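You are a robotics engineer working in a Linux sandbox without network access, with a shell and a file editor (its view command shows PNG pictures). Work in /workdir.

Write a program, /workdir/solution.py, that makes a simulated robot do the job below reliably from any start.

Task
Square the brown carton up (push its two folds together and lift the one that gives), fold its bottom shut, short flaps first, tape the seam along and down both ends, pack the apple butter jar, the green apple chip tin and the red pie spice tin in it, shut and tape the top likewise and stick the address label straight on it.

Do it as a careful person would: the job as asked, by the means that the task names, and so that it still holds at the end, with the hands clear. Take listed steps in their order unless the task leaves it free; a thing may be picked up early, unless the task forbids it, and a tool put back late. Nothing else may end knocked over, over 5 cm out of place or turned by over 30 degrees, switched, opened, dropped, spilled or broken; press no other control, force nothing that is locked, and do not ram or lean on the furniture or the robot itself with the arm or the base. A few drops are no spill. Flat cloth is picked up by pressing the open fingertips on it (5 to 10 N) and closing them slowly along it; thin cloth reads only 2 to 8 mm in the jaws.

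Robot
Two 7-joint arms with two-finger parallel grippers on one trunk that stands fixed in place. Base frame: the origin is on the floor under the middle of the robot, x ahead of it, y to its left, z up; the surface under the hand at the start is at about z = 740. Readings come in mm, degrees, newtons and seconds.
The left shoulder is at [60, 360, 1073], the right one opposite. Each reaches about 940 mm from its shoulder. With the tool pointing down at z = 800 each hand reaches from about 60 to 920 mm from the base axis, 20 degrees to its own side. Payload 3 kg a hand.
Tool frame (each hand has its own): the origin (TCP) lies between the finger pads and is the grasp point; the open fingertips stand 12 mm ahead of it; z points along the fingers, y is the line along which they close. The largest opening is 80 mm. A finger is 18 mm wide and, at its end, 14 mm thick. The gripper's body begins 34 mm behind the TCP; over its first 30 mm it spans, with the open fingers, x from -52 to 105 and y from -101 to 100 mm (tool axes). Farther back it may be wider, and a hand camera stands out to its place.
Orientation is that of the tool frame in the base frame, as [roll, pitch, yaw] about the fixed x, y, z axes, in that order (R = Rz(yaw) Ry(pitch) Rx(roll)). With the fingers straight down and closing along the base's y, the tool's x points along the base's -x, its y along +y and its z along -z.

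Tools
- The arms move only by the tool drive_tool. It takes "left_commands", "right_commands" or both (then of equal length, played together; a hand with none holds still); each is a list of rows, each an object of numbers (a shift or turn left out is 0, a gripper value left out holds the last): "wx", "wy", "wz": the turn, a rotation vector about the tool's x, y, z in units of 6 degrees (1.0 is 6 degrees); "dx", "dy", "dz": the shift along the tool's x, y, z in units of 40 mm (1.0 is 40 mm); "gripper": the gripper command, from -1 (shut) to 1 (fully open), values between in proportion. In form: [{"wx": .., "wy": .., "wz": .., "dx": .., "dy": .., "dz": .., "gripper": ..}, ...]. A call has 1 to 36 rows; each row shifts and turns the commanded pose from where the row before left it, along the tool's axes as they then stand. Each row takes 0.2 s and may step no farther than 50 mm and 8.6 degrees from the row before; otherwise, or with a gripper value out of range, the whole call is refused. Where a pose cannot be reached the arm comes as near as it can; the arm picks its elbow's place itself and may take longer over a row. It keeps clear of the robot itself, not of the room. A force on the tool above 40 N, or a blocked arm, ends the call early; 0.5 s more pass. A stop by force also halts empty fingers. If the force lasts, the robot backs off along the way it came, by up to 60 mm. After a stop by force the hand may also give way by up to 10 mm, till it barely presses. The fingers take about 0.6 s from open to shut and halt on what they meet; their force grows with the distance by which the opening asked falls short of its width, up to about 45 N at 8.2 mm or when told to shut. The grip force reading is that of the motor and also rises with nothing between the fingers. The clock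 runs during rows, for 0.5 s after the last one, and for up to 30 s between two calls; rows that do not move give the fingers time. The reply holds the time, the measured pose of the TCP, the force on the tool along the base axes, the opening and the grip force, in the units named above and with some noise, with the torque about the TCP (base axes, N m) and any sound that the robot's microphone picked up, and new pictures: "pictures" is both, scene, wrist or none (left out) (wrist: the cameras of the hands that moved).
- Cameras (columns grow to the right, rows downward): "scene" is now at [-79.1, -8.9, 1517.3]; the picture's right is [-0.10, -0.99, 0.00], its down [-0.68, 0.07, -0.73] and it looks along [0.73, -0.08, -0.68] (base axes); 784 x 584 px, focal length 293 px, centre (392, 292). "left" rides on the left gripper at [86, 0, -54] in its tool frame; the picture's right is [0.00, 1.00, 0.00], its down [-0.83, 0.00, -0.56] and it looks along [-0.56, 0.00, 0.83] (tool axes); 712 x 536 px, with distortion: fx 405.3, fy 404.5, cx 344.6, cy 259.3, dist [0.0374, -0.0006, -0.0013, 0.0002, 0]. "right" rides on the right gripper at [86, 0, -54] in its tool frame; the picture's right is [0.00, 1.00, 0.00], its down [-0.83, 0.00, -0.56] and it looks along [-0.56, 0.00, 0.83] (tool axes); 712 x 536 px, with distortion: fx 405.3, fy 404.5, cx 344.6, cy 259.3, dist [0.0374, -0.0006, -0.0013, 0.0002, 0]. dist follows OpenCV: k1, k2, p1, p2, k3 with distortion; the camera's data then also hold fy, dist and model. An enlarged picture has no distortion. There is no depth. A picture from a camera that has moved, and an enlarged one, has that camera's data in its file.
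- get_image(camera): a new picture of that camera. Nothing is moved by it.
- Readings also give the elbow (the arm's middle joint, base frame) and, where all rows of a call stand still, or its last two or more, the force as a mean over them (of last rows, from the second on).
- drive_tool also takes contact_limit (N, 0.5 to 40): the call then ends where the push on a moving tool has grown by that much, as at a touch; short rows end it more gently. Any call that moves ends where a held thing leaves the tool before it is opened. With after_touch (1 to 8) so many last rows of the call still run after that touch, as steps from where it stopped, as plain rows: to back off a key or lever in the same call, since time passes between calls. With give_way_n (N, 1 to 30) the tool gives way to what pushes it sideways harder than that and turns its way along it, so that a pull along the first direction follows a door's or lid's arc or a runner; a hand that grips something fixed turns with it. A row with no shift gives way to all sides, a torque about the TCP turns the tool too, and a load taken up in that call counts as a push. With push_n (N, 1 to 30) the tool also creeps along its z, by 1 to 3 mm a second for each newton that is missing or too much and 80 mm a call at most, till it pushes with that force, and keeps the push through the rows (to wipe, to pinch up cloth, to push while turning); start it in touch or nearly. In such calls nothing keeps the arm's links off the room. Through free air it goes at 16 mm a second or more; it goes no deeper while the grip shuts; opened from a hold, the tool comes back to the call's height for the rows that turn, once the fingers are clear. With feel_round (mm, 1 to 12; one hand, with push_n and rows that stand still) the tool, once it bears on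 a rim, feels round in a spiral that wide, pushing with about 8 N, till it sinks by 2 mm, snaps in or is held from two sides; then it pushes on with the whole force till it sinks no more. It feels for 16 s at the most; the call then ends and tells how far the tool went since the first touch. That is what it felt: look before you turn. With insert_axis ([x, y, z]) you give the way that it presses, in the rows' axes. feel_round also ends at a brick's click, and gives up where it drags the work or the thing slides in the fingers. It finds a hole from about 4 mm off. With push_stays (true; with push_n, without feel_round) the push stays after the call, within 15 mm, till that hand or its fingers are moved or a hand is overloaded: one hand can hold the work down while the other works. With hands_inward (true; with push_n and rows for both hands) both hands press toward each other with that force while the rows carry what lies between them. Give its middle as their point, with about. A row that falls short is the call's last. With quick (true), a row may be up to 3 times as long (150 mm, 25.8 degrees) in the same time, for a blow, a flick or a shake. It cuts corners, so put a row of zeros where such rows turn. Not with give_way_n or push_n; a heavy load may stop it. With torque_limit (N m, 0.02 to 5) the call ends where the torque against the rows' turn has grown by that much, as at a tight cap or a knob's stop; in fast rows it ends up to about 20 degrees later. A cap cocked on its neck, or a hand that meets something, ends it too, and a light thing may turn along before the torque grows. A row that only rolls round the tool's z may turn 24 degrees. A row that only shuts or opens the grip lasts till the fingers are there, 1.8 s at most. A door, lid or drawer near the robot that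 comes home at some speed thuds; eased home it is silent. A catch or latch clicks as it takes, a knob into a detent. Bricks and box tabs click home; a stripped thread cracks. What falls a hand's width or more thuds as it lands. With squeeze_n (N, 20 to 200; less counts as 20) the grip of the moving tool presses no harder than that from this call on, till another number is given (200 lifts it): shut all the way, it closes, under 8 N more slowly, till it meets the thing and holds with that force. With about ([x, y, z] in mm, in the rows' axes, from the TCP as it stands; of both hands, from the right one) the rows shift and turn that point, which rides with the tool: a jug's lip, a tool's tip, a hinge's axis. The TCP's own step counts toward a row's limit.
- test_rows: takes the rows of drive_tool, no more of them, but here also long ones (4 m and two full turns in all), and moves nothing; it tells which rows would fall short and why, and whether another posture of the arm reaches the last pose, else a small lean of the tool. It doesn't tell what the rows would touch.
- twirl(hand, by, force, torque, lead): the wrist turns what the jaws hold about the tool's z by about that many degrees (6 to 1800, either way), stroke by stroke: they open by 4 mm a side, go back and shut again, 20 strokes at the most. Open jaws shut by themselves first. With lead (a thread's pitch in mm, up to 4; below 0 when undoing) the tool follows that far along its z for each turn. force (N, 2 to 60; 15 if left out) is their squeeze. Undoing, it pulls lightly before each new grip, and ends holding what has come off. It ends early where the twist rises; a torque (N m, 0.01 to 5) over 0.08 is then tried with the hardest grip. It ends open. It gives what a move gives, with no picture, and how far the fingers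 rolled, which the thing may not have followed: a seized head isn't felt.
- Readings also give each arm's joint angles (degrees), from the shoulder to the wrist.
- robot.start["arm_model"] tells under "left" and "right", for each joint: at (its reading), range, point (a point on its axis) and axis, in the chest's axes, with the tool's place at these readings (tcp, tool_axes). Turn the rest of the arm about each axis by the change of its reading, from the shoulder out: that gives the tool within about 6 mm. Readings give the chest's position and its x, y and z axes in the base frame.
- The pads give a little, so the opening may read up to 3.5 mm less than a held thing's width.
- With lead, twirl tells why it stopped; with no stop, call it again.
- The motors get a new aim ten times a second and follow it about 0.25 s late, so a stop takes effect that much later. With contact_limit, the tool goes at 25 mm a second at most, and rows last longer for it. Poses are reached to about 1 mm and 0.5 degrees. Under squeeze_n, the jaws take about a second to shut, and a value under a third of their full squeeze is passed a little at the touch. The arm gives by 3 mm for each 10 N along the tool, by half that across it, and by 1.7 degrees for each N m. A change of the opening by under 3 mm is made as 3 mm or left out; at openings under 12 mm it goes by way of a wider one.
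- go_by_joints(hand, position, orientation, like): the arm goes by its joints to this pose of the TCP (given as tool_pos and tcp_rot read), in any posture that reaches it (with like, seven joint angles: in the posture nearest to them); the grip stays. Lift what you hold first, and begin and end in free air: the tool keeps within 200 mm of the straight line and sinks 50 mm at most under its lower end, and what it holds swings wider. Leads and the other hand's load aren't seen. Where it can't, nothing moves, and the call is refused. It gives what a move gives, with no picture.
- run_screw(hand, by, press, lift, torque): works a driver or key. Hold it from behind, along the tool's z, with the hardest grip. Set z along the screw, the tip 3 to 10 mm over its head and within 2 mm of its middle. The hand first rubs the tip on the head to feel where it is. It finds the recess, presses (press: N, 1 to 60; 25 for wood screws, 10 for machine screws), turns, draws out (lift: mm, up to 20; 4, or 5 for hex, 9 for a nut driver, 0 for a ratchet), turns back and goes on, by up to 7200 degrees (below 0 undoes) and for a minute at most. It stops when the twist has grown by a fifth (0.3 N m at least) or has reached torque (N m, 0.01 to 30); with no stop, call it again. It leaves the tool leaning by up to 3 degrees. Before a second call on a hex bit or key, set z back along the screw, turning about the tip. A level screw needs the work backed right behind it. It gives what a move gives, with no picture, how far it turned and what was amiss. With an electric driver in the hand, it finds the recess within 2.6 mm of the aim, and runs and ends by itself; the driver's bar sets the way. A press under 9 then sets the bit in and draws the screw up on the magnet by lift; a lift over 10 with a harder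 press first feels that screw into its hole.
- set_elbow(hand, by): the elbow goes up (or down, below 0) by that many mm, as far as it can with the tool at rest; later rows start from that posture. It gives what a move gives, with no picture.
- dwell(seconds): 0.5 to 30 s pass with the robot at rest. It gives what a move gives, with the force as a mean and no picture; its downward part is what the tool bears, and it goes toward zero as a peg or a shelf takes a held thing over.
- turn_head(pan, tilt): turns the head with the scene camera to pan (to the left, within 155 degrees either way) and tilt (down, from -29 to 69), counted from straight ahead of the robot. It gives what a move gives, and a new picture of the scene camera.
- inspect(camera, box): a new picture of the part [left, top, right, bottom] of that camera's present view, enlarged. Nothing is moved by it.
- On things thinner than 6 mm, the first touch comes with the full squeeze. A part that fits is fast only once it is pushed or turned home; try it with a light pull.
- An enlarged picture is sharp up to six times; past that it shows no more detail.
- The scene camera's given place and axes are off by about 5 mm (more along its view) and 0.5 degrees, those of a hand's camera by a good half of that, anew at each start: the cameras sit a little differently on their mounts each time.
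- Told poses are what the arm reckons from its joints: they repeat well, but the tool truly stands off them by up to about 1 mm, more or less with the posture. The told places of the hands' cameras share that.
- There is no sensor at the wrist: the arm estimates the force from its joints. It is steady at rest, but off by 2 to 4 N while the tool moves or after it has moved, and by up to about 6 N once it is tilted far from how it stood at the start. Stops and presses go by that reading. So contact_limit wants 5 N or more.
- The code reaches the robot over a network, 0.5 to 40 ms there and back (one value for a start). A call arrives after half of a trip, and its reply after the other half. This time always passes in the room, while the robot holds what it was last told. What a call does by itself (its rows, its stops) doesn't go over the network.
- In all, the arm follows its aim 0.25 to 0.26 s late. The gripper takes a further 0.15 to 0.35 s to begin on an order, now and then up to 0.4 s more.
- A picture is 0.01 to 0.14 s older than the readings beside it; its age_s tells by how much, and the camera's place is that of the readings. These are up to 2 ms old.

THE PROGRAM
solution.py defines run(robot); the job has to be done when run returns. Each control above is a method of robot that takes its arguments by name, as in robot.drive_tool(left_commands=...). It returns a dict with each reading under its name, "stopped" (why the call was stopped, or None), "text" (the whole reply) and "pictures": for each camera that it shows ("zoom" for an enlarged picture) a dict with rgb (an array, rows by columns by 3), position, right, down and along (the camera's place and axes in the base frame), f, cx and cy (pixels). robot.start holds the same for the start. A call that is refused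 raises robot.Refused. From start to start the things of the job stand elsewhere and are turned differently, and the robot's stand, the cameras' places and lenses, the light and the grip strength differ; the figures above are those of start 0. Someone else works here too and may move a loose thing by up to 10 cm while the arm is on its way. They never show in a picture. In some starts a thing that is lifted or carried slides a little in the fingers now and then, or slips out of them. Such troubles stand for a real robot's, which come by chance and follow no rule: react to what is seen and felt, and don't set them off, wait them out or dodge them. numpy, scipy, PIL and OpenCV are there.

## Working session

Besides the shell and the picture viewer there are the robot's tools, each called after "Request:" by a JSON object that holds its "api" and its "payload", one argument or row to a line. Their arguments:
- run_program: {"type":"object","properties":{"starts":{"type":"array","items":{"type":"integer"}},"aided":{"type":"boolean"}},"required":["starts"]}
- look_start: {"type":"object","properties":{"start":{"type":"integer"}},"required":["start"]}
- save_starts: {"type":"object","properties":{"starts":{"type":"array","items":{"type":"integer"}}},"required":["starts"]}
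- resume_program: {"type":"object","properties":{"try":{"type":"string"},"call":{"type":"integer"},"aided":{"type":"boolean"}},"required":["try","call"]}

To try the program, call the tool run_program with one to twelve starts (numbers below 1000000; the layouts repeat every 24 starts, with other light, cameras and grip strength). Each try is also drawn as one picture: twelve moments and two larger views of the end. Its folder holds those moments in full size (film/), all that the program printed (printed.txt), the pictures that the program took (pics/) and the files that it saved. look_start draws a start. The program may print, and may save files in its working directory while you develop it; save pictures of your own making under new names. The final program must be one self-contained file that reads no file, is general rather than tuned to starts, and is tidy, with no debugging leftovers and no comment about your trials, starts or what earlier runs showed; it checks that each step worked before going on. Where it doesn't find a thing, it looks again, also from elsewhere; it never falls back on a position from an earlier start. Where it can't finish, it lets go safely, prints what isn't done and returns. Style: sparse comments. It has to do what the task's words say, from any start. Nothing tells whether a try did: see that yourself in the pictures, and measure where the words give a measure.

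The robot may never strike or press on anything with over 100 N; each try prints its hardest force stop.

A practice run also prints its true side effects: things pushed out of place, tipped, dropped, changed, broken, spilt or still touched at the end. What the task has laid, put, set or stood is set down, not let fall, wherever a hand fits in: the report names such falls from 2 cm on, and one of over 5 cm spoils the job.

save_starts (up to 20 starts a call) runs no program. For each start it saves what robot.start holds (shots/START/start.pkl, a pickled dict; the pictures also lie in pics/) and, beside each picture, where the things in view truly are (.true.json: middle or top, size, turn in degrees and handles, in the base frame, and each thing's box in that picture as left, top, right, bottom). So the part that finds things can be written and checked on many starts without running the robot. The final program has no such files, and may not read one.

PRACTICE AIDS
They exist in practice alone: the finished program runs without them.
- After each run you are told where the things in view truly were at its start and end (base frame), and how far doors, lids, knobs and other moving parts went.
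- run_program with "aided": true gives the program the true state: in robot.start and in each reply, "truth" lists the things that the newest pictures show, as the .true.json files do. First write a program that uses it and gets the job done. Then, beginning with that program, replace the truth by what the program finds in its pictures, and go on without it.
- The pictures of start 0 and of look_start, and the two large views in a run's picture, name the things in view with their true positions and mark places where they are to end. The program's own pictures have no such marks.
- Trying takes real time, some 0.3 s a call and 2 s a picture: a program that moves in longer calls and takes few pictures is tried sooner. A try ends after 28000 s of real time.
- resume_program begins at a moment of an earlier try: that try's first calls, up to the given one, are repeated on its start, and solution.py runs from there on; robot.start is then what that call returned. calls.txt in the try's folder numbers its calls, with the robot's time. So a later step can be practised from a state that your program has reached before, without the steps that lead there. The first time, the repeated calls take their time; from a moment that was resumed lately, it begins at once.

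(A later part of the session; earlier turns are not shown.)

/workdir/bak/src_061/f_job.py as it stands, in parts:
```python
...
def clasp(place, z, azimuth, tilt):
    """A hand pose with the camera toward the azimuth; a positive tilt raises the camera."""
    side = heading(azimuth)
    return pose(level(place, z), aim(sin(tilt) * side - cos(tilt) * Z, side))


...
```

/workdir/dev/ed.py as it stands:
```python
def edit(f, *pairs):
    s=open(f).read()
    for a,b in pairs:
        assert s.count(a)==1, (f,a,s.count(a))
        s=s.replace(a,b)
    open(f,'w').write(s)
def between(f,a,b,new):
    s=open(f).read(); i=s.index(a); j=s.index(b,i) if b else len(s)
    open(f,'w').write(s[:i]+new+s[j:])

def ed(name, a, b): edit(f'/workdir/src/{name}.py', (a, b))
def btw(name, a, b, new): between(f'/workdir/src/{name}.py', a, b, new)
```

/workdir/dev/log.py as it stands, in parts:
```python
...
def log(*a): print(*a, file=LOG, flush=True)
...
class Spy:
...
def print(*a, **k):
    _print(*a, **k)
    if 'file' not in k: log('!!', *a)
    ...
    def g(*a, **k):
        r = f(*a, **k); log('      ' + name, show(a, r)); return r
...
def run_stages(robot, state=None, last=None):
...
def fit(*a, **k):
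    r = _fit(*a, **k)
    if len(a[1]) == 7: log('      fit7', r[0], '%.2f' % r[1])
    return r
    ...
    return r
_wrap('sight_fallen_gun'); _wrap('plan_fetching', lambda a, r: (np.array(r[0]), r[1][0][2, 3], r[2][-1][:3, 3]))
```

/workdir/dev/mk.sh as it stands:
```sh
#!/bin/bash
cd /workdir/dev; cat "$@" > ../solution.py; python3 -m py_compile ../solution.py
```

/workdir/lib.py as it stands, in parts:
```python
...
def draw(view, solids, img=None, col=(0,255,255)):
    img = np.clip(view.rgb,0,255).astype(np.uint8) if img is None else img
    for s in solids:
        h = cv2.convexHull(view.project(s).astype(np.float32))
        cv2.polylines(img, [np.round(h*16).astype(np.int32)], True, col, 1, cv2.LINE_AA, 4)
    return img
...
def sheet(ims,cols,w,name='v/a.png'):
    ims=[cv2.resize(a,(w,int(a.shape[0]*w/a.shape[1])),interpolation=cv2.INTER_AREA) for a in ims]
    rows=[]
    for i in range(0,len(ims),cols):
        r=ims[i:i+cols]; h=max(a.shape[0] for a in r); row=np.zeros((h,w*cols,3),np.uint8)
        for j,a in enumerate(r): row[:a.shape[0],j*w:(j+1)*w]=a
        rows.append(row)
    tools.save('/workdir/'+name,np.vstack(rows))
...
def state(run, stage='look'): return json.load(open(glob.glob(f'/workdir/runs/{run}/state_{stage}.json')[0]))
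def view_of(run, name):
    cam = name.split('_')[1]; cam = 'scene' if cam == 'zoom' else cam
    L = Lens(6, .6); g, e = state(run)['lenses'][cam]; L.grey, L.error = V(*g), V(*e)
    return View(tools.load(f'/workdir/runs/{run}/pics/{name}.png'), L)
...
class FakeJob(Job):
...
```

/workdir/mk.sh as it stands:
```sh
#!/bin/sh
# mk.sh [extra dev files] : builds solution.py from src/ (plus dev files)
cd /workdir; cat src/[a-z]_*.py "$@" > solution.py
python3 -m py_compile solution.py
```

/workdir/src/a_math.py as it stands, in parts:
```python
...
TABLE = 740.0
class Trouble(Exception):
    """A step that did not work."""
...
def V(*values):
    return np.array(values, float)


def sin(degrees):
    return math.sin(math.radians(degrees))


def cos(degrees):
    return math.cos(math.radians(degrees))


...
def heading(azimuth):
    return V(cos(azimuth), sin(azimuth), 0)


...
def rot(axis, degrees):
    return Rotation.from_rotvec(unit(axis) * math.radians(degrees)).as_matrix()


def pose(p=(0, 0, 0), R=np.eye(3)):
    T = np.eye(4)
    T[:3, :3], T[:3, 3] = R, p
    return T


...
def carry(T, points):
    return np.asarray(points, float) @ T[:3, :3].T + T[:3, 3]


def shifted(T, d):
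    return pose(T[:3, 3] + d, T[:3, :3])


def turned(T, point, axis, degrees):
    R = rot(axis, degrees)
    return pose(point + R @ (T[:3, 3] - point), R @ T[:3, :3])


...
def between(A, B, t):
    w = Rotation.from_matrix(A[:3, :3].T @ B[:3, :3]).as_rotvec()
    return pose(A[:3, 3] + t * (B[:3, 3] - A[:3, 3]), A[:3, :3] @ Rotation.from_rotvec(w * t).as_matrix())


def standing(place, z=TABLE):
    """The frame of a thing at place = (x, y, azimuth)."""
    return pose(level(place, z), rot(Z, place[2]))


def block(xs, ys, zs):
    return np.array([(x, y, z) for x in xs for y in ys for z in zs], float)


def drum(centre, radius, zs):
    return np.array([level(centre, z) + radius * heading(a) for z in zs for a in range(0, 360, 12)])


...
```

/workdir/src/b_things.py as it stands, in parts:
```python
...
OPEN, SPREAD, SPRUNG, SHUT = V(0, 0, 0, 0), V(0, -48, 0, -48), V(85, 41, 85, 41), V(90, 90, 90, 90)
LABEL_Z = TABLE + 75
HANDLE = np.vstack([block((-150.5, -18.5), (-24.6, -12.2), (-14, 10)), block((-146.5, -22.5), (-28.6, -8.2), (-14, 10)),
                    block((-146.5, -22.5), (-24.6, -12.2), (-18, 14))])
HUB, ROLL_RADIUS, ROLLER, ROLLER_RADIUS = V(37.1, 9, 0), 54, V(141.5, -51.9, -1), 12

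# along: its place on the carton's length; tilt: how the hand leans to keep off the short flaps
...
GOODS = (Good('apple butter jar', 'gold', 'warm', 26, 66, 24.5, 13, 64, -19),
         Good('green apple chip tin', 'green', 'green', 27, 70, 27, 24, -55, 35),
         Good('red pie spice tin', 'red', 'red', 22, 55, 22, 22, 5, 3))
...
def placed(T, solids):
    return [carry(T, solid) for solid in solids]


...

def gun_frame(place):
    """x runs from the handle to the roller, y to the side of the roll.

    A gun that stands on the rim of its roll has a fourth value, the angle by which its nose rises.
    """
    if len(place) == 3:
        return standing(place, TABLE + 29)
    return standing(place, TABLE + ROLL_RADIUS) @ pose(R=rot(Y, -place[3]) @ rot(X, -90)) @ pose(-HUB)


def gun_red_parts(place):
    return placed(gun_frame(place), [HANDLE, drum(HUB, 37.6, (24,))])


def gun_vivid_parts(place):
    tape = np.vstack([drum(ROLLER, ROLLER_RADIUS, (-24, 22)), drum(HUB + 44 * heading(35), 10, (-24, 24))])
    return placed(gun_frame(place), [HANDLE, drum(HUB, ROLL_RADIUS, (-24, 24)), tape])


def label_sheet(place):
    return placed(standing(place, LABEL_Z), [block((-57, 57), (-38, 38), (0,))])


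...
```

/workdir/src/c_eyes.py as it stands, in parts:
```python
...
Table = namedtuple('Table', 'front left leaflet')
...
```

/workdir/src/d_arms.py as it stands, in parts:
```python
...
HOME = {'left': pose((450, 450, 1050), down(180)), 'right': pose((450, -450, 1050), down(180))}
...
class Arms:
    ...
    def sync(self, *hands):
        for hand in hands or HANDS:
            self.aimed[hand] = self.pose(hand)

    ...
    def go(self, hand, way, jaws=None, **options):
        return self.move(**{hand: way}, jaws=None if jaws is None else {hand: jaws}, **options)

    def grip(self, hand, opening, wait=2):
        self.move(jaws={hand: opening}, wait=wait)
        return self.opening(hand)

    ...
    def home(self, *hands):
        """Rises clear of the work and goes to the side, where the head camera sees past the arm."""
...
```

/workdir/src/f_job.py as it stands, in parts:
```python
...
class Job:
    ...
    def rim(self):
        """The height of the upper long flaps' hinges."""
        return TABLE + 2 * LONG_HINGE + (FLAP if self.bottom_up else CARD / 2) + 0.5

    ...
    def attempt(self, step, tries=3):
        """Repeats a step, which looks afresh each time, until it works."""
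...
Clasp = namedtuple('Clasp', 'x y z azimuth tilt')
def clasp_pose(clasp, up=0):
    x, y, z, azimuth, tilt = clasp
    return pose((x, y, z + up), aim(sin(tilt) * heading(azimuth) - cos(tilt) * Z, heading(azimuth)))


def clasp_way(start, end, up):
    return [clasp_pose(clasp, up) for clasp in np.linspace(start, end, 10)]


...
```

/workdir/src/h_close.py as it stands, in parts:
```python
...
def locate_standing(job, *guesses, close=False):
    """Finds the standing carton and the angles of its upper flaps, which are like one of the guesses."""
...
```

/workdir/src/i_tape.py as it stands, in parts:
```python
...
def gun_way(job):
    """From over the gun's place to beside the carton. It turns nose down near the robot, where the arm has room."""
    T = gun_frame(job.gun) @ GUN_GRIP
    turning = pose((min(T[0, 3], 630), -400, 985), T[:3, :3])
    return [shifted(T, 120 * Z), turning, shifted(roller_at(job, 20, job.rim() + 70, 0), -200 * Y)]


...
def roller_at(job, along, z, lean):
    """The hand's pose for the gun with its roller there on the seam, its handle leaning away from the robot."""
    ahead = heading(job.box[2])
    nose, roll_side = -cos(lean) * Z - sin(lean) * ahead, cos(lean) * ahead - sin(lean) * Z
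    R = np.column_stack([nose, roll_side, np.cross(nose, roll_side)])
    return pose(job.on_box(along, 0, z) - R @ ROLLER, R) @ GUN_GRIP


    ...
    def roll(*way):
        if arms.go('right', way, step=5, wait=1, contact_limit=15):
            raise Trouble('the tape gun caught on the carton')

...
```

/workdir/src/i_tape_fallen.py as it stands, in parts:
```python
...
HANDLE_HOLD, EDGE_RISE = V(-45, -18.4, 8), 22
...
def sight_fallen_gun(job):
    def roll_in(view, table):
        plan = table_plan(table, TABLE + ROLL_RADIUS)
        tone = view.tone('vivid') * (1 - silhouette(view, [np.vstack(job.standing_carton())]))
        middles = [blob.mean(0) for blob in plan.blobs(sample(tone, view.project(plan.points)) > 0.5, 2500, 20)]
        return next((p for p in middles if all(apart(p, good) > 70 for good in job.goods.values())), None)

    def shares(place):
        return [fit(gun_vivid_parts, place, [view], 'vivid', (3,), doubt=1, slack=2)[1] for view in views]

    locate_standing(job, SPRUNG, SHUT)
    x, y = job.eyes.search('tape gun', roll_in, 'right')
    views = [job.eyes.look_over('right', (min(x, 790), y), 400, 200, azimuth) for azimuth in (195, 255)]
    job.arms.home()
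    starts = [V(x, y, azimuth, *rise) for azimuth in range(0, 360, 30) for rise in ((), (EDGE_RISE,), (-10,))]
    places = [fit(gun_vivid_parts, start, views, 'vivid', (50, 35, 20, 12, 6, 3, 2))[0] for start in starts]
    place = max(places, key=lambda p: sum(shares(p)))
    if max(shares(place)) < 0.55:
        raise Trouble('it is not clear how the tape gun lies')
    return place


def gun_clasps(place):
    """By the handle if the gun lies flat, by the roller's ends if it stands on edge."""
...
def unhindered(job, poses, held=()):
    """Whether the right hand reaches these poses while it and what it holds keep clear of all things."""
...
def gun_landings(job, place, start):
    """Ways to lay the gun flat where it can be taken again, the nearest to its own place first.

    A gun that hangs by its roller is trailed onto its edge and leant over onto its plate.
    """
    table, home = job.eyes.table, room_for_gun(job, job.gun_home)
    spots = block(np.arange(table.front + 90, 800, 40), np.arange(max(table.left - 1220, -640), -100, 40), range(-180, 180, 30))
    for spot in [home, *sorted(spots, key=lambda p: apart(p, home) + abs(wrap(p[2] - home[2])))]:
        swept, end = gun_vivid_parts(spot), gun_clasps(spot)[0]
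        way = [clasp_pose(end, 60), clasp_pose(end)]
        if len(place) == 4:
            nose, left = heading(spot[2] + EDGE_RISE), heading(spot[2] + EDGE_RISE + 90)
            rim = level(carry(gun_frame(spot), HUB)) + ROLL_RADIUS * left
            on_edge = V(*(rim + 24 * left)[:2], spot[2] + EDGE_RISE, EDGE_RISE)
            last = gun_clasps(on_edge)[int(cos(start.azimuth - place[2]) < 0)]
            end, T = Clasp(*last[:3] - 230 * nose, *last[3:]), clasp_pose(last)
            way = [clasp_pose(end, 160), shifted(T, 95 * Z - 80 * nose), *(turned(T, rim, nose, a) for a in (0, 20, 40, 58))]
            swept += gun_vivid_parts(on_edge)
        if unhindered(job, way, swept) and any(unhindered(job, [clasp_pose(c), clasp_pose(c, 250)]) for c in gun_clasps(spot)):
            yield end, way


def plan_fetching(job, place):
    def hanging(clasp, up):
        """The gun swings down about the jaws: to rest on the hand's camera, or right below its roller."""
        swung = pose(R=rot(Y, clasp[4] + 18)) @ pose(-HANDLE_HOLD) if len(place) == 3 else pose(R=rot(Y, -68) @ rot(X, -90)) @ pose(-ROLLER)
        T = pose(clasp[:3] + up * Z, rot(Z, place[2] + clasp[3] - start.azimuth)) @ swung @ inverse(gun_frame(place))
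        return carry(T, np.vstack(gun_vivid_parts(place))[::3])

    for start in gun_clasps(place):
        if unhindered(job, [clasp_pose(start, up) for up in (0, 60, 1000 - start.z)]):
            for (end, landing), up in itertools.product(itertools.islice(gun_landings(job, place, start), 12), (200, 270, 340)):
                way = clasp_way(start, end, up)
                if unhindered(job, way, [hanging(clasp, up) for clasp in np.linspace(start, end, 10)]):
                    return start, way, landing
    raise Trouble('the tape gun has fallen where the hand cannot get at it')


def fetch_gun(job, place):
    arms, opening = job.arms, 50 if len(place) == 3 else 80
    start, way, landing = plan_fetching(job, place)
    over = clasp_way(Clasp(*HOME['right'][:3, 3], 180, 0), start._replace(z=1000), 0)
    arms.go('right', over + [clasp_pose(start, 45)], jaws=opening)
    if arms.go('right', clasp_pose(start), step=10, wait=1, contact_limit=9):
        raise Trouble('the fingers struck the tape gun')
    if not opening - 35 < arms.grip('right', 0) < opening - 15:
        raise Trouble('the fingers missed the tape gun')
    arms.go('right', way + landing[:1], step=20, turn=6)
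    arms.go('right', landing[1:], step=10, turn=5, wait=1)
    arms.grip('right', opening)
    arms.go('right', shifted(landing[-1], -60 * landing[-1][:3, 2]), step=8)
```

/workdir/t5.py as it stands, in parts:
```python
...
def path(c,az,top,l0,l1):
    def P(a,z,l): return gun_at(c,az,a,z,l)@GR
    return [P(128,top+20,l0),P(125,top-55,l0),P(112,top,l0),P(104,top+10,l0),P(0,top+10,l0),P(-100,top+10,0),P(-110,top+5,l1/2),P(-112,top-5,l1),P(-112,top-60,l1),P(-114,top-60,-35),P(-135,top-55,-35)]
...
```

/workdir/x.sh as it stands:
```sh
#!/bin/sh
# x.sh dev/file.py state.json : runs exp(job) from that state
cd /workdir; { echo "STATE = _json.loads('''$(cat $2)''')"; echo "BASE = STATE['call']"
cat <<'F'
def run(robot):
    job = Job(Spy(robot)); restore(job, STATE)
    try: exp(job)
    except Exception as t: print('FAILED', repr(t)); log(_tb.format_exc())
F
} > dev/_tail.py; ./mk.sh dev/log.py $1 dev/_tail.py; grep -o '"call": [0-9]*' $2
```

```bash
cd /workdir; grep -v "margin" runs/100_start186/log.txt | cut -c1-210 | head -40; ls runs/100_start186/pics | grep png | sort -n | head -30 | tr '\n' ' '
```

```text
166 [0.0] get_i run_stages:2181>restore:2161 back B=51.4 [600.0, -35.0, 861.0] 9.0 90
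167 [0.0] inspe _logged_box:2164>locate_box:873 back B=51.4 [600.0, -35.0, 861.0] 9.0 90
168 [367.3] drive locate_box:881>look_over:775 |l p505.0,21.3,1149.8 F-1.2,-0.1,1.4 o80.0 g0 q12,-1,26,108,0,73,46 
169 [367.3] get_i locate_box:881>look_over:776 back B=51.4 front B=51.5 front T=1.1 left B=87.1 left wall=89.5 right B=87.1 right wall=89.5 [600.0, -35.0, 861.0] 9.0 90
170 [370.7] drive locate_box:883>home:721 |l p449.0,450.1,1050.5 F0.0,-0.1,-0.6 o80.0 g0 q-6,-25,-7,147,-3,58,-10 
      box standing [590.4  34.8   9. ] [85.3 51.7 84.6 52.8 90. ]
      locate_standing [85. 50. 85. 52.]
171 [370.7] inspe search:810>zoom_across:772 back B=51.4 [600.0, -35.0, 861.0] 9.0 90
172 [370.7] inspe search:810>zoom_across:772 back B=51.4 [600.0, -35.0, 861.0] 9.0 90
173 [372.6] drive search:814>look_over:775 |r p542.3,-499.5,1065.9 F-0.6,0.7,0.5 o79.6 g0 q-13,-7,-3,128,-1,60,-16 
174 [372.6] get_i search:814>look_over:776 back B=51.4 [600.0, -35.0, 861.0] 9.0 90
175 [375.1] drive search:814>look_over:775 |r p541.4,-249.2,1065.8 F-0.9,0.2,-0.2 o79.6 g0 q0,-9,12,129,2,60,11 
176 [375.1] get_i search:814>look_over:776 back B=51.4 front B=51.5 front T=1.1 left B=87.1 left wall=89.5 right B=87.1 right wall=89.5 [600.0, -35.0, 861.0] 9.0 90
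177 [377.3] drive search:816>home:721 |r p450.4,-449.5,1050.1 F1.9,0.7,-0.7 o79.6 g0 q-10,-24,-3,147,-2,58,-12 
178 [377.3] inspe _logged_box:2164>locate_box:873 back B=51.4 [600.0, -35.0, 861.0] 9.0 90
      box standing [589.9  35.    9.1] [90.7 51.8 90.  53.5 90.1]
      locate_standing [85. 50. 85. 52.]
179 [377.3] inspe search:810>zoom_across:772 back B=51.4 [600.0, -35.0, 861.0] 9.0 90
180 [380.8] drive sight_fallen_gun:1702>look_over:775 |r p652.0,-94.9,1086.7 F0.1,1.1,0.7 o79.6 g0 q10,18,16,93,-5,70,12 
181 [380.8] get_i sight_fallen_gun:1702>look_over:776 back B=51.4 front B=51.5 front T=1.1 left B=87.1 left wall=89.5 right B=87.1 right wall=89.5 [600.0, -35.0, 861.0] 9.0 90
182 [383.3] drive sight_fallen_gun:1702>look_over:775 |r p732.6,-175.8,1086.7 F-1.4,1.6,0.8 o79.6 g0 q0,28,20,78,-10,75,-54 
183 [383.3] get_i sight_fallen_gun:1702>look_over:776 back B=51.4 front B=51.5 front T=1.1 left B=87.1 left wall=89.5 right B=87.1 right wall=89.5 [600.0, -35.0, 861.0] 9.0 90
184 [386.2] drive sight_fallen_gun:1703>home:721 |r p449.5,-450.2,1049.7 F0.6,0.9,0.3 o79.6 g0 q-21,-25,8,147,4,57,-16 
      sight_fallen_gun [771.3 -13.1 228.2]
!! Trying again: the tape gun has fallen where the hand cannot get at it
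185 [386.2] inspe search:810>zoom_across:772 back B=51.4 [600.0, -35.0, 861.0] 9.0 90
186 [386.2] inspe search:810>zoom_across:772 back B=51.4 [600.0, -35.0, 861.0] 9.0 90
187 [391.6] drive search:814>look_over:775 |r p542.2,-499.7,1066.0 F1.2,0.9,-0.3 o79.6 g0 q-23,-7,7,128,1,60,-17 
188 [391.6] get_i search:814>look_over:776 back B=51.4 [600.0, -35.0, 861.0] 9.0 90
189 [394.0] drive search:814>look_over:775 |r p542.4,-249.4,1065.3 F0.6,-0.2,0.3 o79.6 g0 q-10,-9,22,129,4,60,10 
190 [394.0] get_i search:814>look_over:776 back B=51.4 front B=51.5 front T=1.1 left B=87.1 left wall=89.5 right B=87.1 right wall=89.5 [600.0, -35.0, 861.0] 9.0 90
191 [396.1] drive search:816>home:721 |r p450.1,-449.7,1050.3 F0.6,0.5,1.5 o79.6 g0 q-20,-24,7,147,3,58,-16 
192 [396.1] inspe _logged_box:2164>locate_box:873 back B=51.4 [600.0, -35.0, 861.0] 9.0 90
      box standing [589.9  35.1   9.1] [90.7 51.8 90.  53.3 90. ]
      locate_standing [85. 50. 85. 52.]
193 [396.1] inspe search:810>zoom_across:772 back B=51.4 [600.0, -35.0, 861.0] 9.0 90
194 [399.6] drive sight_fallen_gun:1702>look_over:775 |r p653.0,-95.9,1086.7 F0.2,0.7,0.1 o79.6 g0 q1,19,27,93,-9,70,15 
195 [399.6] get_i sight_fallen_gun:1702>look_over:776 back B=51.4 front B=51.5 front T=1.1 left B=87.1 left wall=89.5 right B=87.1 right wall=89.5 [600.0, -35.0, 861.0] 9.0 90
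196 [402.1] drive sight_fallen_gun:1702>look_over:775 |r p733.1,-176.6,1086.8 F0.2,0.9,-0.6 o79.6 g0 q-9,30,33,78,-16,76,-51 
197 [402.1] get_i sight_fallen_gun:1702>look_over:776 back B=51.4 front B=51.5 front T=1.1 left B=87.1 left wall=89.5 right B=87.1 right wall=89.5 [600.0, -35.0, 861.0] 9.0 90
200_scene.png 201_zoom.png 203_left.png 205_zoom.png 206_zoom.png 208_right.png 210_right.png 212_zoom.png 213_zoom.png 215_right.png 218_right.png 220_zoom.png 221_zoom.png 223_right.png 225_right.png 227_zoom.png 228_zoom.png 230_right.png 232_right.png 235_zoom.png 236_zoom.png 238_right.png 240_right.png 242_zoom.png 243_zoom.png 245_right.png 247_right.png 251_zoom.png 253_left.png 255_zoom.png 
```

```bash
cd /workdir; cp runs/099_start186/state_look.json runs/100_start186/; python3 - <<'E'
from lib import *
ims=[]
p=V(771.3,-13.1,228.2)
for n in ['213_zoom','215_right','218_right','210_right']:
    v=view_of('100_start186',n); ims.append(draw(v,gun_vivid_parts(p)))
sheet(ims,2,800)
E
```

```text
(no output)
```

View /workdir/v/a.png

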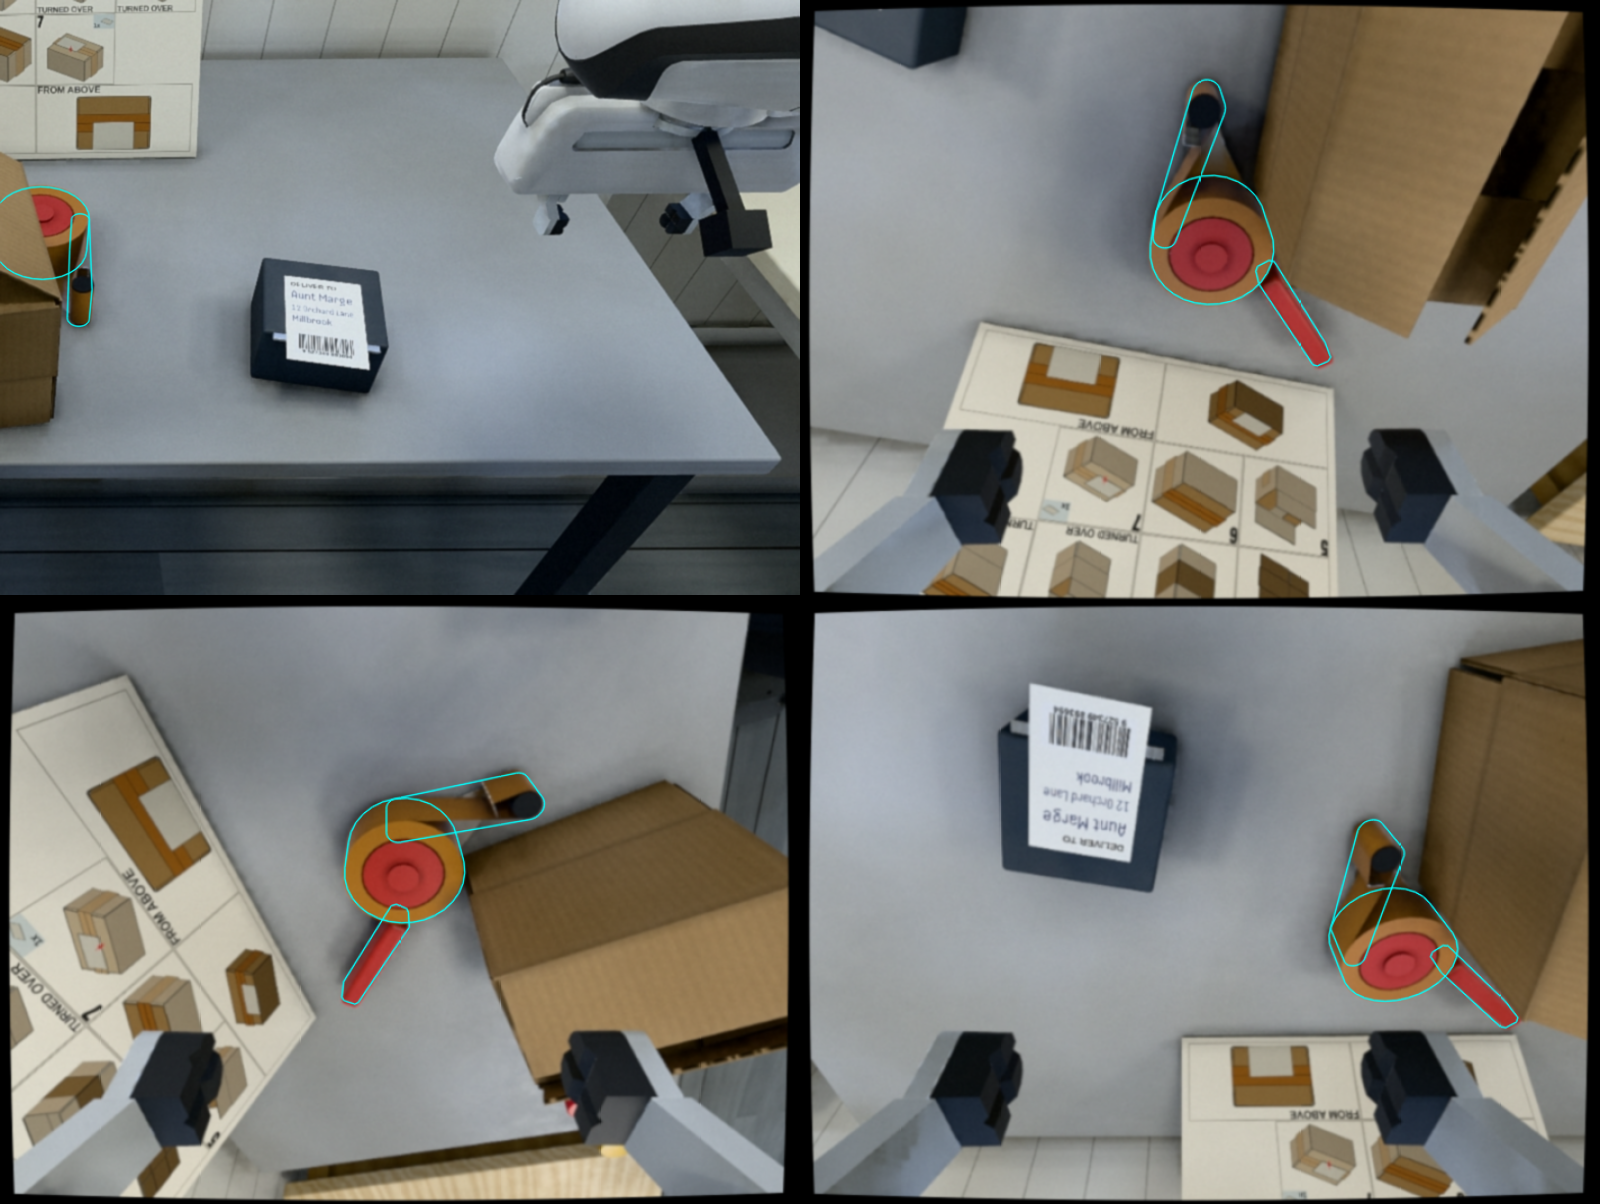

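```bash
cd /workdir; cat > dev/x40.py <<'E'
def drop_gun(job, t):
    arms = job.arms
    locate_standing(job, job.flaps, SPRUNG, close=True)
    job.attempt(take_gun)
    way = gun_way(job) + [roller_at(job, 140, job.rim() + 47, -4)]
    k = min(int(t), 2)
    try:
        arms.go('right', way[:k + 1] + [between(way[k], way[k + 1], t - k)], step=25, turn=6)
        arms.grip('right', 60, wait=5)
    except Trouble as e:
        print('slip', e)
    arms.sync(); arms.home()
def drops(job, ts):
    for t in ts:
        drop_gun(job, t)
        try:
            job.attempt(locate_gun, 2); print('drop', t, 'recovered', job.gun - job.gun_home)
            job.attempt(return_gun)
        except Trouble as e:
            print('drop', t, 'LOST', e); return
_sfg = sight_fallen_gun
def sight_fallen_gun(job):
    p = _sfg(job); print('  sighted', p, 'box', job.box); return p
def exp(job): drops(job, (2.0, 1.7, 2.3))
E
./x.sh dev/x40.py runs/099_start186/state_fold1.json
```

```text
"call": 144
```

Request:
{"api": "resume_program", "payload": {
  "try": "099_start186",
  "call": 144,
  "aided": true
}}

```text
start 186: the program ran to its end; ended at 391 s after 47 calls; force stops 0; side effects: none; picture: runs/101_start186/film.png
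truly, at the start (base frame, mm): brown carton middle [653.0, 60.0, 742.0], turned -101.0 degrees; apple butter jar middle [633.0, 248.0, 773.0], turned 1.0 degrees; brown carton inside top [609.0, 69.0, 813.0], turned -101.0 degrees; green apple chip tin middle [718.0, 233.0, 775.0], turned -60.0 degrees; red pie spice tin middle [753.0, 317.0, 767.0], turned 108.0 degrees; address label middle [566.0, -320.0, 815.0], turned -101.0 degrees; label feeder middle [592.0, -325.0, 777.0], turned -101.0 degrees; brown carton right wall middle [621.0, -107.0, 744.0], turned to 2.0 degrees (shut 90.0, open 0.0); brown carton back wall middle [627.0, -77.0, 751.0], turned to 178.0 degrees (shut 90.0, open 0.0); brown carton right bottom flap middle [540.0, -91.0, 744.0], turned to -0.0 degrees (shut 90.0, open 0.0); brown carton right top flap middle [702.0, -122.0, 744.0], turned to -0.0 degrees (shut 90.0, open 0.0); brown carton back bottom flap middle [542.0, -61.0, 751.0], turned to 0.0 degrees (shut 90.0, open 0.0); brown carton back top flap middle [712.0, -93.0, 751.0], turned to 0.0 degrees (shut 90.0, open 0.0); red tape gun middle [809.0, -395.0, 769.0], turned -1.0 degrees; brown carton left bottom flap middle [578.0, 105.0, 748.0], turned to 0.0 degrees (shut 90.0, open 0.0); brown carton front bottom flap middle [568.0, 77.0, 742.0], turned to 0.0 degrees (shut 90.0, open 0.0)
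truly, at the end (base frame, mm): brown carton middle [613.0, -66.0, 861.0], turned -1.0 degrees; apple butter jar middle [565.0, 484.0, 773.0], turned 1.0 degrees; brown carton inside top [614.0, 6.0, 906.0], turned -1.0 degrees; green apple chip tin middle [505.0, 404.0, 775.0], turned -75.0 degrees; red pie spice tin middle [606.0, 385.0, 767.0], turned 138.0 degrees; address label middle [566.0, -320.0, 815.0], turned -101.0 degrees; label feeder middle [591.0, -325.0, 777.0], turned -101.0 degrees; red tape gun middle [730.0, -252.0, 792.0], turned 166.0 degrees; brown carton back bottom flap middle [615.0, 53.0, 938.0], turned to 43.0 degrees (shut 90.0, open 0.0); brown carton back wall middle [615.0, 78.0, 861.0], turned to 90.2 degrees (shut 90.0, open 0.0)
truly, parts that move: brown carton right wall turns from 90 (shut) to 0 (open) degrees: 2 at the start, 2 to 135 on the way, 89.8 at the end; brown carton back wall turns from 90 (shut) to 0 (open) degrees: 178 at the start, 45 to 178 on the way, 90.2 at the end; brown carton right bottom flap turns from 90 (shut) to 0 (open) degrees: -0 at the start, -0 to 112.7 on the way, 86.1 at the end; brown carton right top flap turns from 90 (shut) to 0 (open) degrees: -0 at the start, -0 to -0 on the way, 0 at the end; brown carton back bottom flap turns from 90 (shut) to 0 (open) degrees: 0 at the start, -13.9 to 89.6 on the way, 43 at the end; brown carton back top flap turns from 90 (shut) to 0 (open) degrees: 0 at the start, 0 to 3.8 on the way, 1.5 at the end; brown carton left bottom flap turns from 90 (shut) to 0 (open) degrees: 0 at the start, 0 to 112.9 on the way, 85.9 at the end; brown carton front bottom flap turns from 90 (shut) to 0 (open) degrees: 0 at the start, -0.4 to 90 on the way, 37.6 at the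 end
Trying again: it is not clear how the tape gun lies
drop 2.0 LOST it is not clear how the tape gun lies
```

```bash
cd /workdir; cp runs/099_start186/state_look.json runs/101_start186/; grep -v "margin" runs/101_start186/log.txt | cut -c1-150 | tail -14; ls runs/101_start186/pics | grep png | sort -n | tail -8 | tr '\n' ' '; python3 - <<'E'
from lib import *
run='101_start186'
names=sorted((os.path.basename(f)[:-4] for f in glob.glob(f'runs/{run}/pics/*.png')),key=lambda s:int(s.split('_')[0]))[-3:]
vs=[view_of(run,n) for n in names]
p,s=fit(gun_vivid_parts,V(694,-245,166,22),vs[1:],'vivid',(30,20,12,6,3,2)); print(p,s)
print([fit(gun_vivid_parts, p, [view], 'vivid', (3,), doubt=1, slack=2)[1] for view in vs])
sheet([draw(v,gun_vivid_parts(p)) for v in vs],3,640)
E
```

```text
181 [376.9] get_i search:814>look_over:776 back B=43.0 front B=37.6 left B=85.9 left wall=89.8 right B=86.1 right wall=89.8 [613.0, -66.0, 861.0] -1.0
182 [379.3] drive search:814>look_over:775 |r p542.9,-1.3,1065.8 F0.7,0.9,-1.3 o80.0 g0 q12,10,26,107,-5,64,40 
183 [379.3] get_i search:814>look_over:776 back B=43.0 back T=1.5 front B=37.6 left B=85.9 left wall=89.8 right B=86.1 right wall=89.8 [613.0, -66.0, 
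184 [383.3] drive locate_box:871>home:721 |r p449.9,-450.7,1050.5 F-0.1,0.9,0.5 o80.0 g0 q-11,-24,-2,147,-1,57,-12 
185 [383.3] inspe _logged_box:2164>locate_box:873 back B=43.0 [613.0, -66.0, 861.0] -1.0 90
      box standing [614.7   5.6  -0.5] [85.9 43.2 85.  37.6 90. ]
      locate_standing [85. 42. 85. 38.]
186 [383.3] inspe search:810>zoom_across:772 back B=43.0 [613.0, -66.0, 861.0] -1.0 90
187 [385.9] drive sight_fallen_gun:1702>look_over:775 |r p557.4,-272.4,1085.3 F-1.8,1.2,0.7 o80.0 g0 q-0,-8,10,126,2,62,-6 
188 [385.9] get_i sight_fallen_gun:1702>look_over:776 back B=43.0 front B=37.6 left B=85.9 left wall=89.8 right B=86.1 right wall=89.8 [613.0, -66.0, 
189 [388.4] drive sight_fallen_gun:1702>look_over:775 |r p637.7,-353.8,1085.6 F0.6,-0.1,-0.3 o80.0 g0 q-3,4,4,111,-0,64,-74 
190 [388.4] get_i sight_fallen_gun:1702>look_over:776 back B=43.0 front B=37.6 left B=85.9 left wall=89.8 right B=86.1 right wall=89.8 [613.0, -66.0, 
191 [391.2] drive sight_fallen_gun:1703>home:721 |r p450.6,-449.5,1049.7 F0.1,2.1,0.9 o80.0 g0 q-14,-24,1,147,0,57,-13 
!! drop 2.0 LOST it is not clear how the tape gun lies
211_zoom.png 213_right.png 215_right.png 218_right.png 220_zoom.png 221_zoom.png 223_right.png 225_right.png [ 697.1 -230.3  153.6   17.9] 0.11594202898550725
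[np.float64(0.2014388489208633), np.float64(0.15458937198067632), np.float64(0.2696629213483146)]
```

View /workdir/v/a.png

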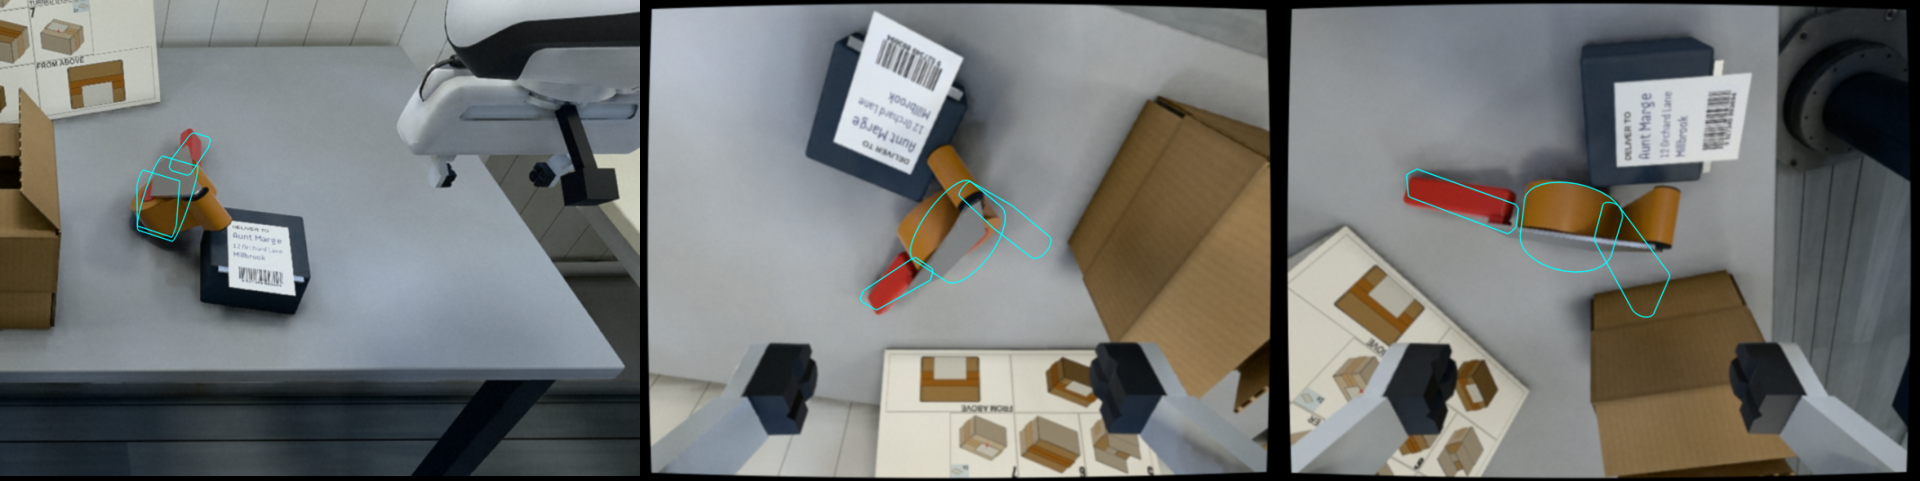

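```bash
cd /workdir/dev && python3 - <<'E'
from ed import *
btw('b_things','def gun_frame(place):','def label_sheet','''def gun_frame(place):
    """x runs from the handle to the roller, y to the side of the roll.

    If the gun stands on the rim of its roll, place also gives how far its nose rises and how far it leans.
    """
    if len(place) == 3:
        return standing(place, TABLE + 29)
    rise, lean = place[3:]
    hub = standing(place, TABLE + ROLL_RADIUS * cos(lean) + 24 * abs(sin(lean)))
    return hub @ pose(R=rot(X, lean) @ rot(Y, -rise) @ rot(X, -90)) @ pose(-HUB)


def gun_red_parts(place):
    return placed(gun_frame(place), [HANDLE, drum(HUB, 37.6, (24,))])


def gun_vivid_parts(place):
    return placed(gun_frame(place), [HANDLE, ROLL, TAPE_END])


''')
ed('b_things',"""HANDLE = np.vstack([block((-150.5, -18.5), (-24.6, -12.2), (-14, 10)), block((-146.5, -22.5), (-28.6, -8.2), (-14, 10)),
                    block((-146.5, -22.5), (-24.6, -12.2), (-18, 14))])
HUB, ROLL_RADIUS, ROLLER, ROLLER_RADIUS = V(37.1, 9, 0), 54, V(141.5, -51.9, -1), 12
""","""
# The tape gun, in its own frame
HUB, ROLL_RADIUS, ROLLER, ROLLER_RADIUS = V(37.1, 9, 0), 54, V(141.5, -51.9, -1), 12
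HANDLE = np.vstack([block((-150.5, -18.5), (-24.6, -12.2), (-14, 10)), block((-146.5, -22.5), (-28.6, -8.2), (-14, 10)),
                    block((-146.5, -22.5), (-24.6, -12.2), (-18, 14))])
ROLL = drum(HUB, ROLL_RADIUS, (-24, 24))
TAPE_END = np.vstack([drum(ROLLER, ROLLER_RADIUS, (-24, 22)), drum(HUB + 44 * heading(35), 10, (-24, 24))])
""")
f='i_tape_fallen'
ed(f,"""    starts = [V(x, y, azimuth, *rise) for azimuth in range(0, 360, 30) for rise in ((), (EDGE_RISE,), (-10,))]
""","""    stances = [(), (-10, 0), *((EDGE_RISE, lean) for lean in (-35, 0, 35))]
    starts = [V(x, y, azimuth, *stance) for azimuth in range(0, 360, 30) for stance in stances]
""")
ed(f,"if len(place) == 4:","if len(place) > 3:")
ed(f,"spot[2] + EDGE_RISE, EDGE_RISE)","spot[2] + EDGE_RISE, EDGE_RISE, 0)")
btw(f,'def plan_fetching',None,'''def plan_fetching(job, place):
    """The hand's ways to the gun, on with it through the air, and down to lay it flat."""
    def hanging(clasp, up):
        """The gun swings down about the jaws: to rest on the hand's camera, or right below its roller."""
        swung, hold = (rot(Y, clasp[4] + 18), HANDLE_HOLD) if flat else (rot(Y, -68) @ rot(X, -90), ROLLER)
        T = pose(clasp[:3] + up * Z, rot(Z, place[2] + clasp[3] - start.azimuth) @ swung)
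        return carry(T, np.vstack([HANDLE, ROLL, TAPE_END])[::3] - hold)

    flat = len(place) == 3
    for start in gun_clasps(place):
        T = turned(clasp_pose(start), start[:3], heading(place[2]), 0 if flat else place[4])
        over = clasp_way(Clasp(*HOME['right'][:3, 3], 180, 0), start._replace(z=1000), 0)
        approach = over + [shifted(T, -50 * T[:3, 2]), T]
        if unhindered(job, approach[-3:]):
            for (end, landing), up in itertools.product(itertools.islice(gun_landings(job, place, start), 12), (200, 270, 340)):
                way = clasp_way(start, end, up)
                if unhindered(job, way, [hanging(clasp, up) for clasp in np.linspace(start, end, 10)]):
                    return approach, way, landing
    raise Trouble('the tape gun has fallen where the hand cannot get at it')


def fetch_gun(job, place):
    arms, opening = job.arms, 50 if len(place) == 3 else 80
    approach, way, landing = plan_fetching(job, place)
    arms.go('right', approach[:-1], jaws=opening)
    if arms.go('right', approach[-1], step=10, wait=1, contact_limit=9):
        raise Trouble('the fingers struck the tape gun')
    if not opening - 35 < arms.grip('right', 0) < opening - 15:
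        raise Trouble('the fingers missed the tape gun')
    arms.go('right', way + landing[:1], step=20, turn=6)
    arms.go('right', landing[1:], step=10, turn=5, wait=1)
    arms.grip('right', opening)
    arms.go('right', shifted(landing[-1], -60 * landing[-1][:3, 2]), step=8)
''')
edit('log.py',("lambda a, r: (np.array(r[0]), r[1][0][2, 3], r[2][-1][:3, 3])","lambda a, r: (r[0][-1][:3, 3], r[0][-1][:3, 2] * 10, r[1][0][2, 3], r[2][-1][:3, 3])"))
E
cd /workdir; cat > t26.py <<'E'
from lib import *
class E: pass
def job_of(run, stage, bottom_up, flaps, box=None):
    d=state(run,stage); job=FakeJob(box or d['box'],bottom_up); job.eyes=E(); t=d['table']
    job.eyes.table=Table(t[0],t[1],None if t[2] is None else np.array(t[2])); job.flaps=flaps
    job.goods={g:V(*d['goods'][g.name]) for g in GOODS if g.name in d['goods']}; job.label=V(*d['label']); job.gun_home=V(*d.get('gun_home',d['gun']))
    return job
def sight(views,x,y):
    def shares(place): return [fit(gun_vivid_parts, place, [view], 'vivid', (3,), doubt=1, slack=2)[1] for view in views]
    stances = [(), (-10, 0), *((EDGE_RISE, lean) for lean in (-35, 0, 35))]
    starts = [V(x, y, azimuth, *stance) for azimuth in range(0, 360, 30) for stance in stances]
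    places = [fit(gun_vivid_parts, start, views, 'vivid', (50, 35, 20, 12, 6, 3, 2))[0] for start in starts]
    places.sort(key=lambda p: -sum(shares(p)))
    return places, shares
if __name__=='__main__':
    for run,ns,xy in (('101_start186',['223_right','225_right'],(693,-245)),('100_start186',['215_right','218_right'],(750,-55))):
        vs=[view_of(run,n) for n in ns]; t=time.time(); P,sh=sight(vs,*xy); print(time.time()-t)
        for p in P[:12:2]: print(p,np.array(sh(p))*100)
        if run[2]=='1':
            sheet([draw(v,gun_vivid_parts(P[0])) for v in vs],2,800)
            job=job_of('099_start186','fold1',True,SPRUNG); a,w,l=plan_fetching(job,P[0]); print(a[-1],w[0][2,3],l[-1])
E
python3 t26.py
```

```text
3.834000587463379
[ 698.2 -236.1  147.2   24.7  -46.7] [66.5 66.5]
[ 698.2 -236.1  147.2   24.7  -46.7] [66.5 66.3]
[ 698.2 -236.1  147.2   24.7  -46.8] [66.  66.7]
[ 697.6 -236.2  147.4   24.6  -46.3] [65.7 66.7]
[ 696.  -236.6  148.4   24.   -45.2] [64.5 65.5]
[ 695.2 -237.   148.9   23.8  -44.4] [61.9 65.2]Traceback (most recent call last):
  File "/workdir/t26.py", line 21, in <module>
    job=job_of('099_start186','fold1',True,SPRUNG); a,w,l=plan_fetching(job,P[0]); print(a[-1],w[0][2,3],l[-1])
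                                                          ~~~~~~~~~~~~~^^^^^^^^^^
  File "/workdir/src/i_tape_fallen.py", line 103, in plan_fetching
    raise Trouble('the tape gun has fallen where the hand cannot get at it')
lib.Trouble: the tape gun has fallen where the hand cannot get at it
```

View /workdir/v/a.png

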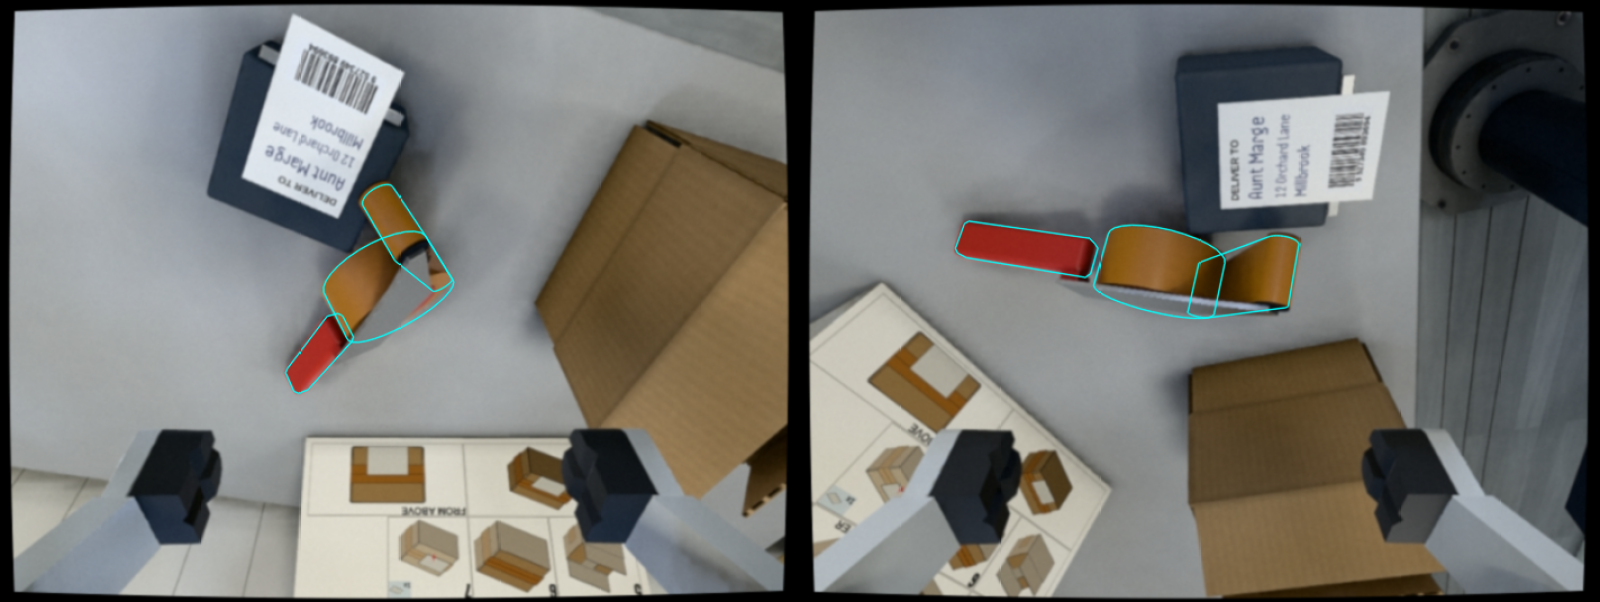

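```bash
cd /workdir; cat > dev/_tail.py <<'E'
BASE = 0
def run(robot):
    job = run_stages(robot, None, 'stand')
    ts = [2.0, 1.4, 2.6, 1.7, 2.3, 0.6, 2.9]
    k = int(abs(job.gun[0]) * 7) % 7
    try: drops(job, (ts + ts)[k:k + 4])
    except Exception as t: print('FAILED', repr(t)); log(_tb.format_exc())
E
./mk.sh dev/log.py dev/x40.py dev/_tail.py
```

```text
(no output)
```

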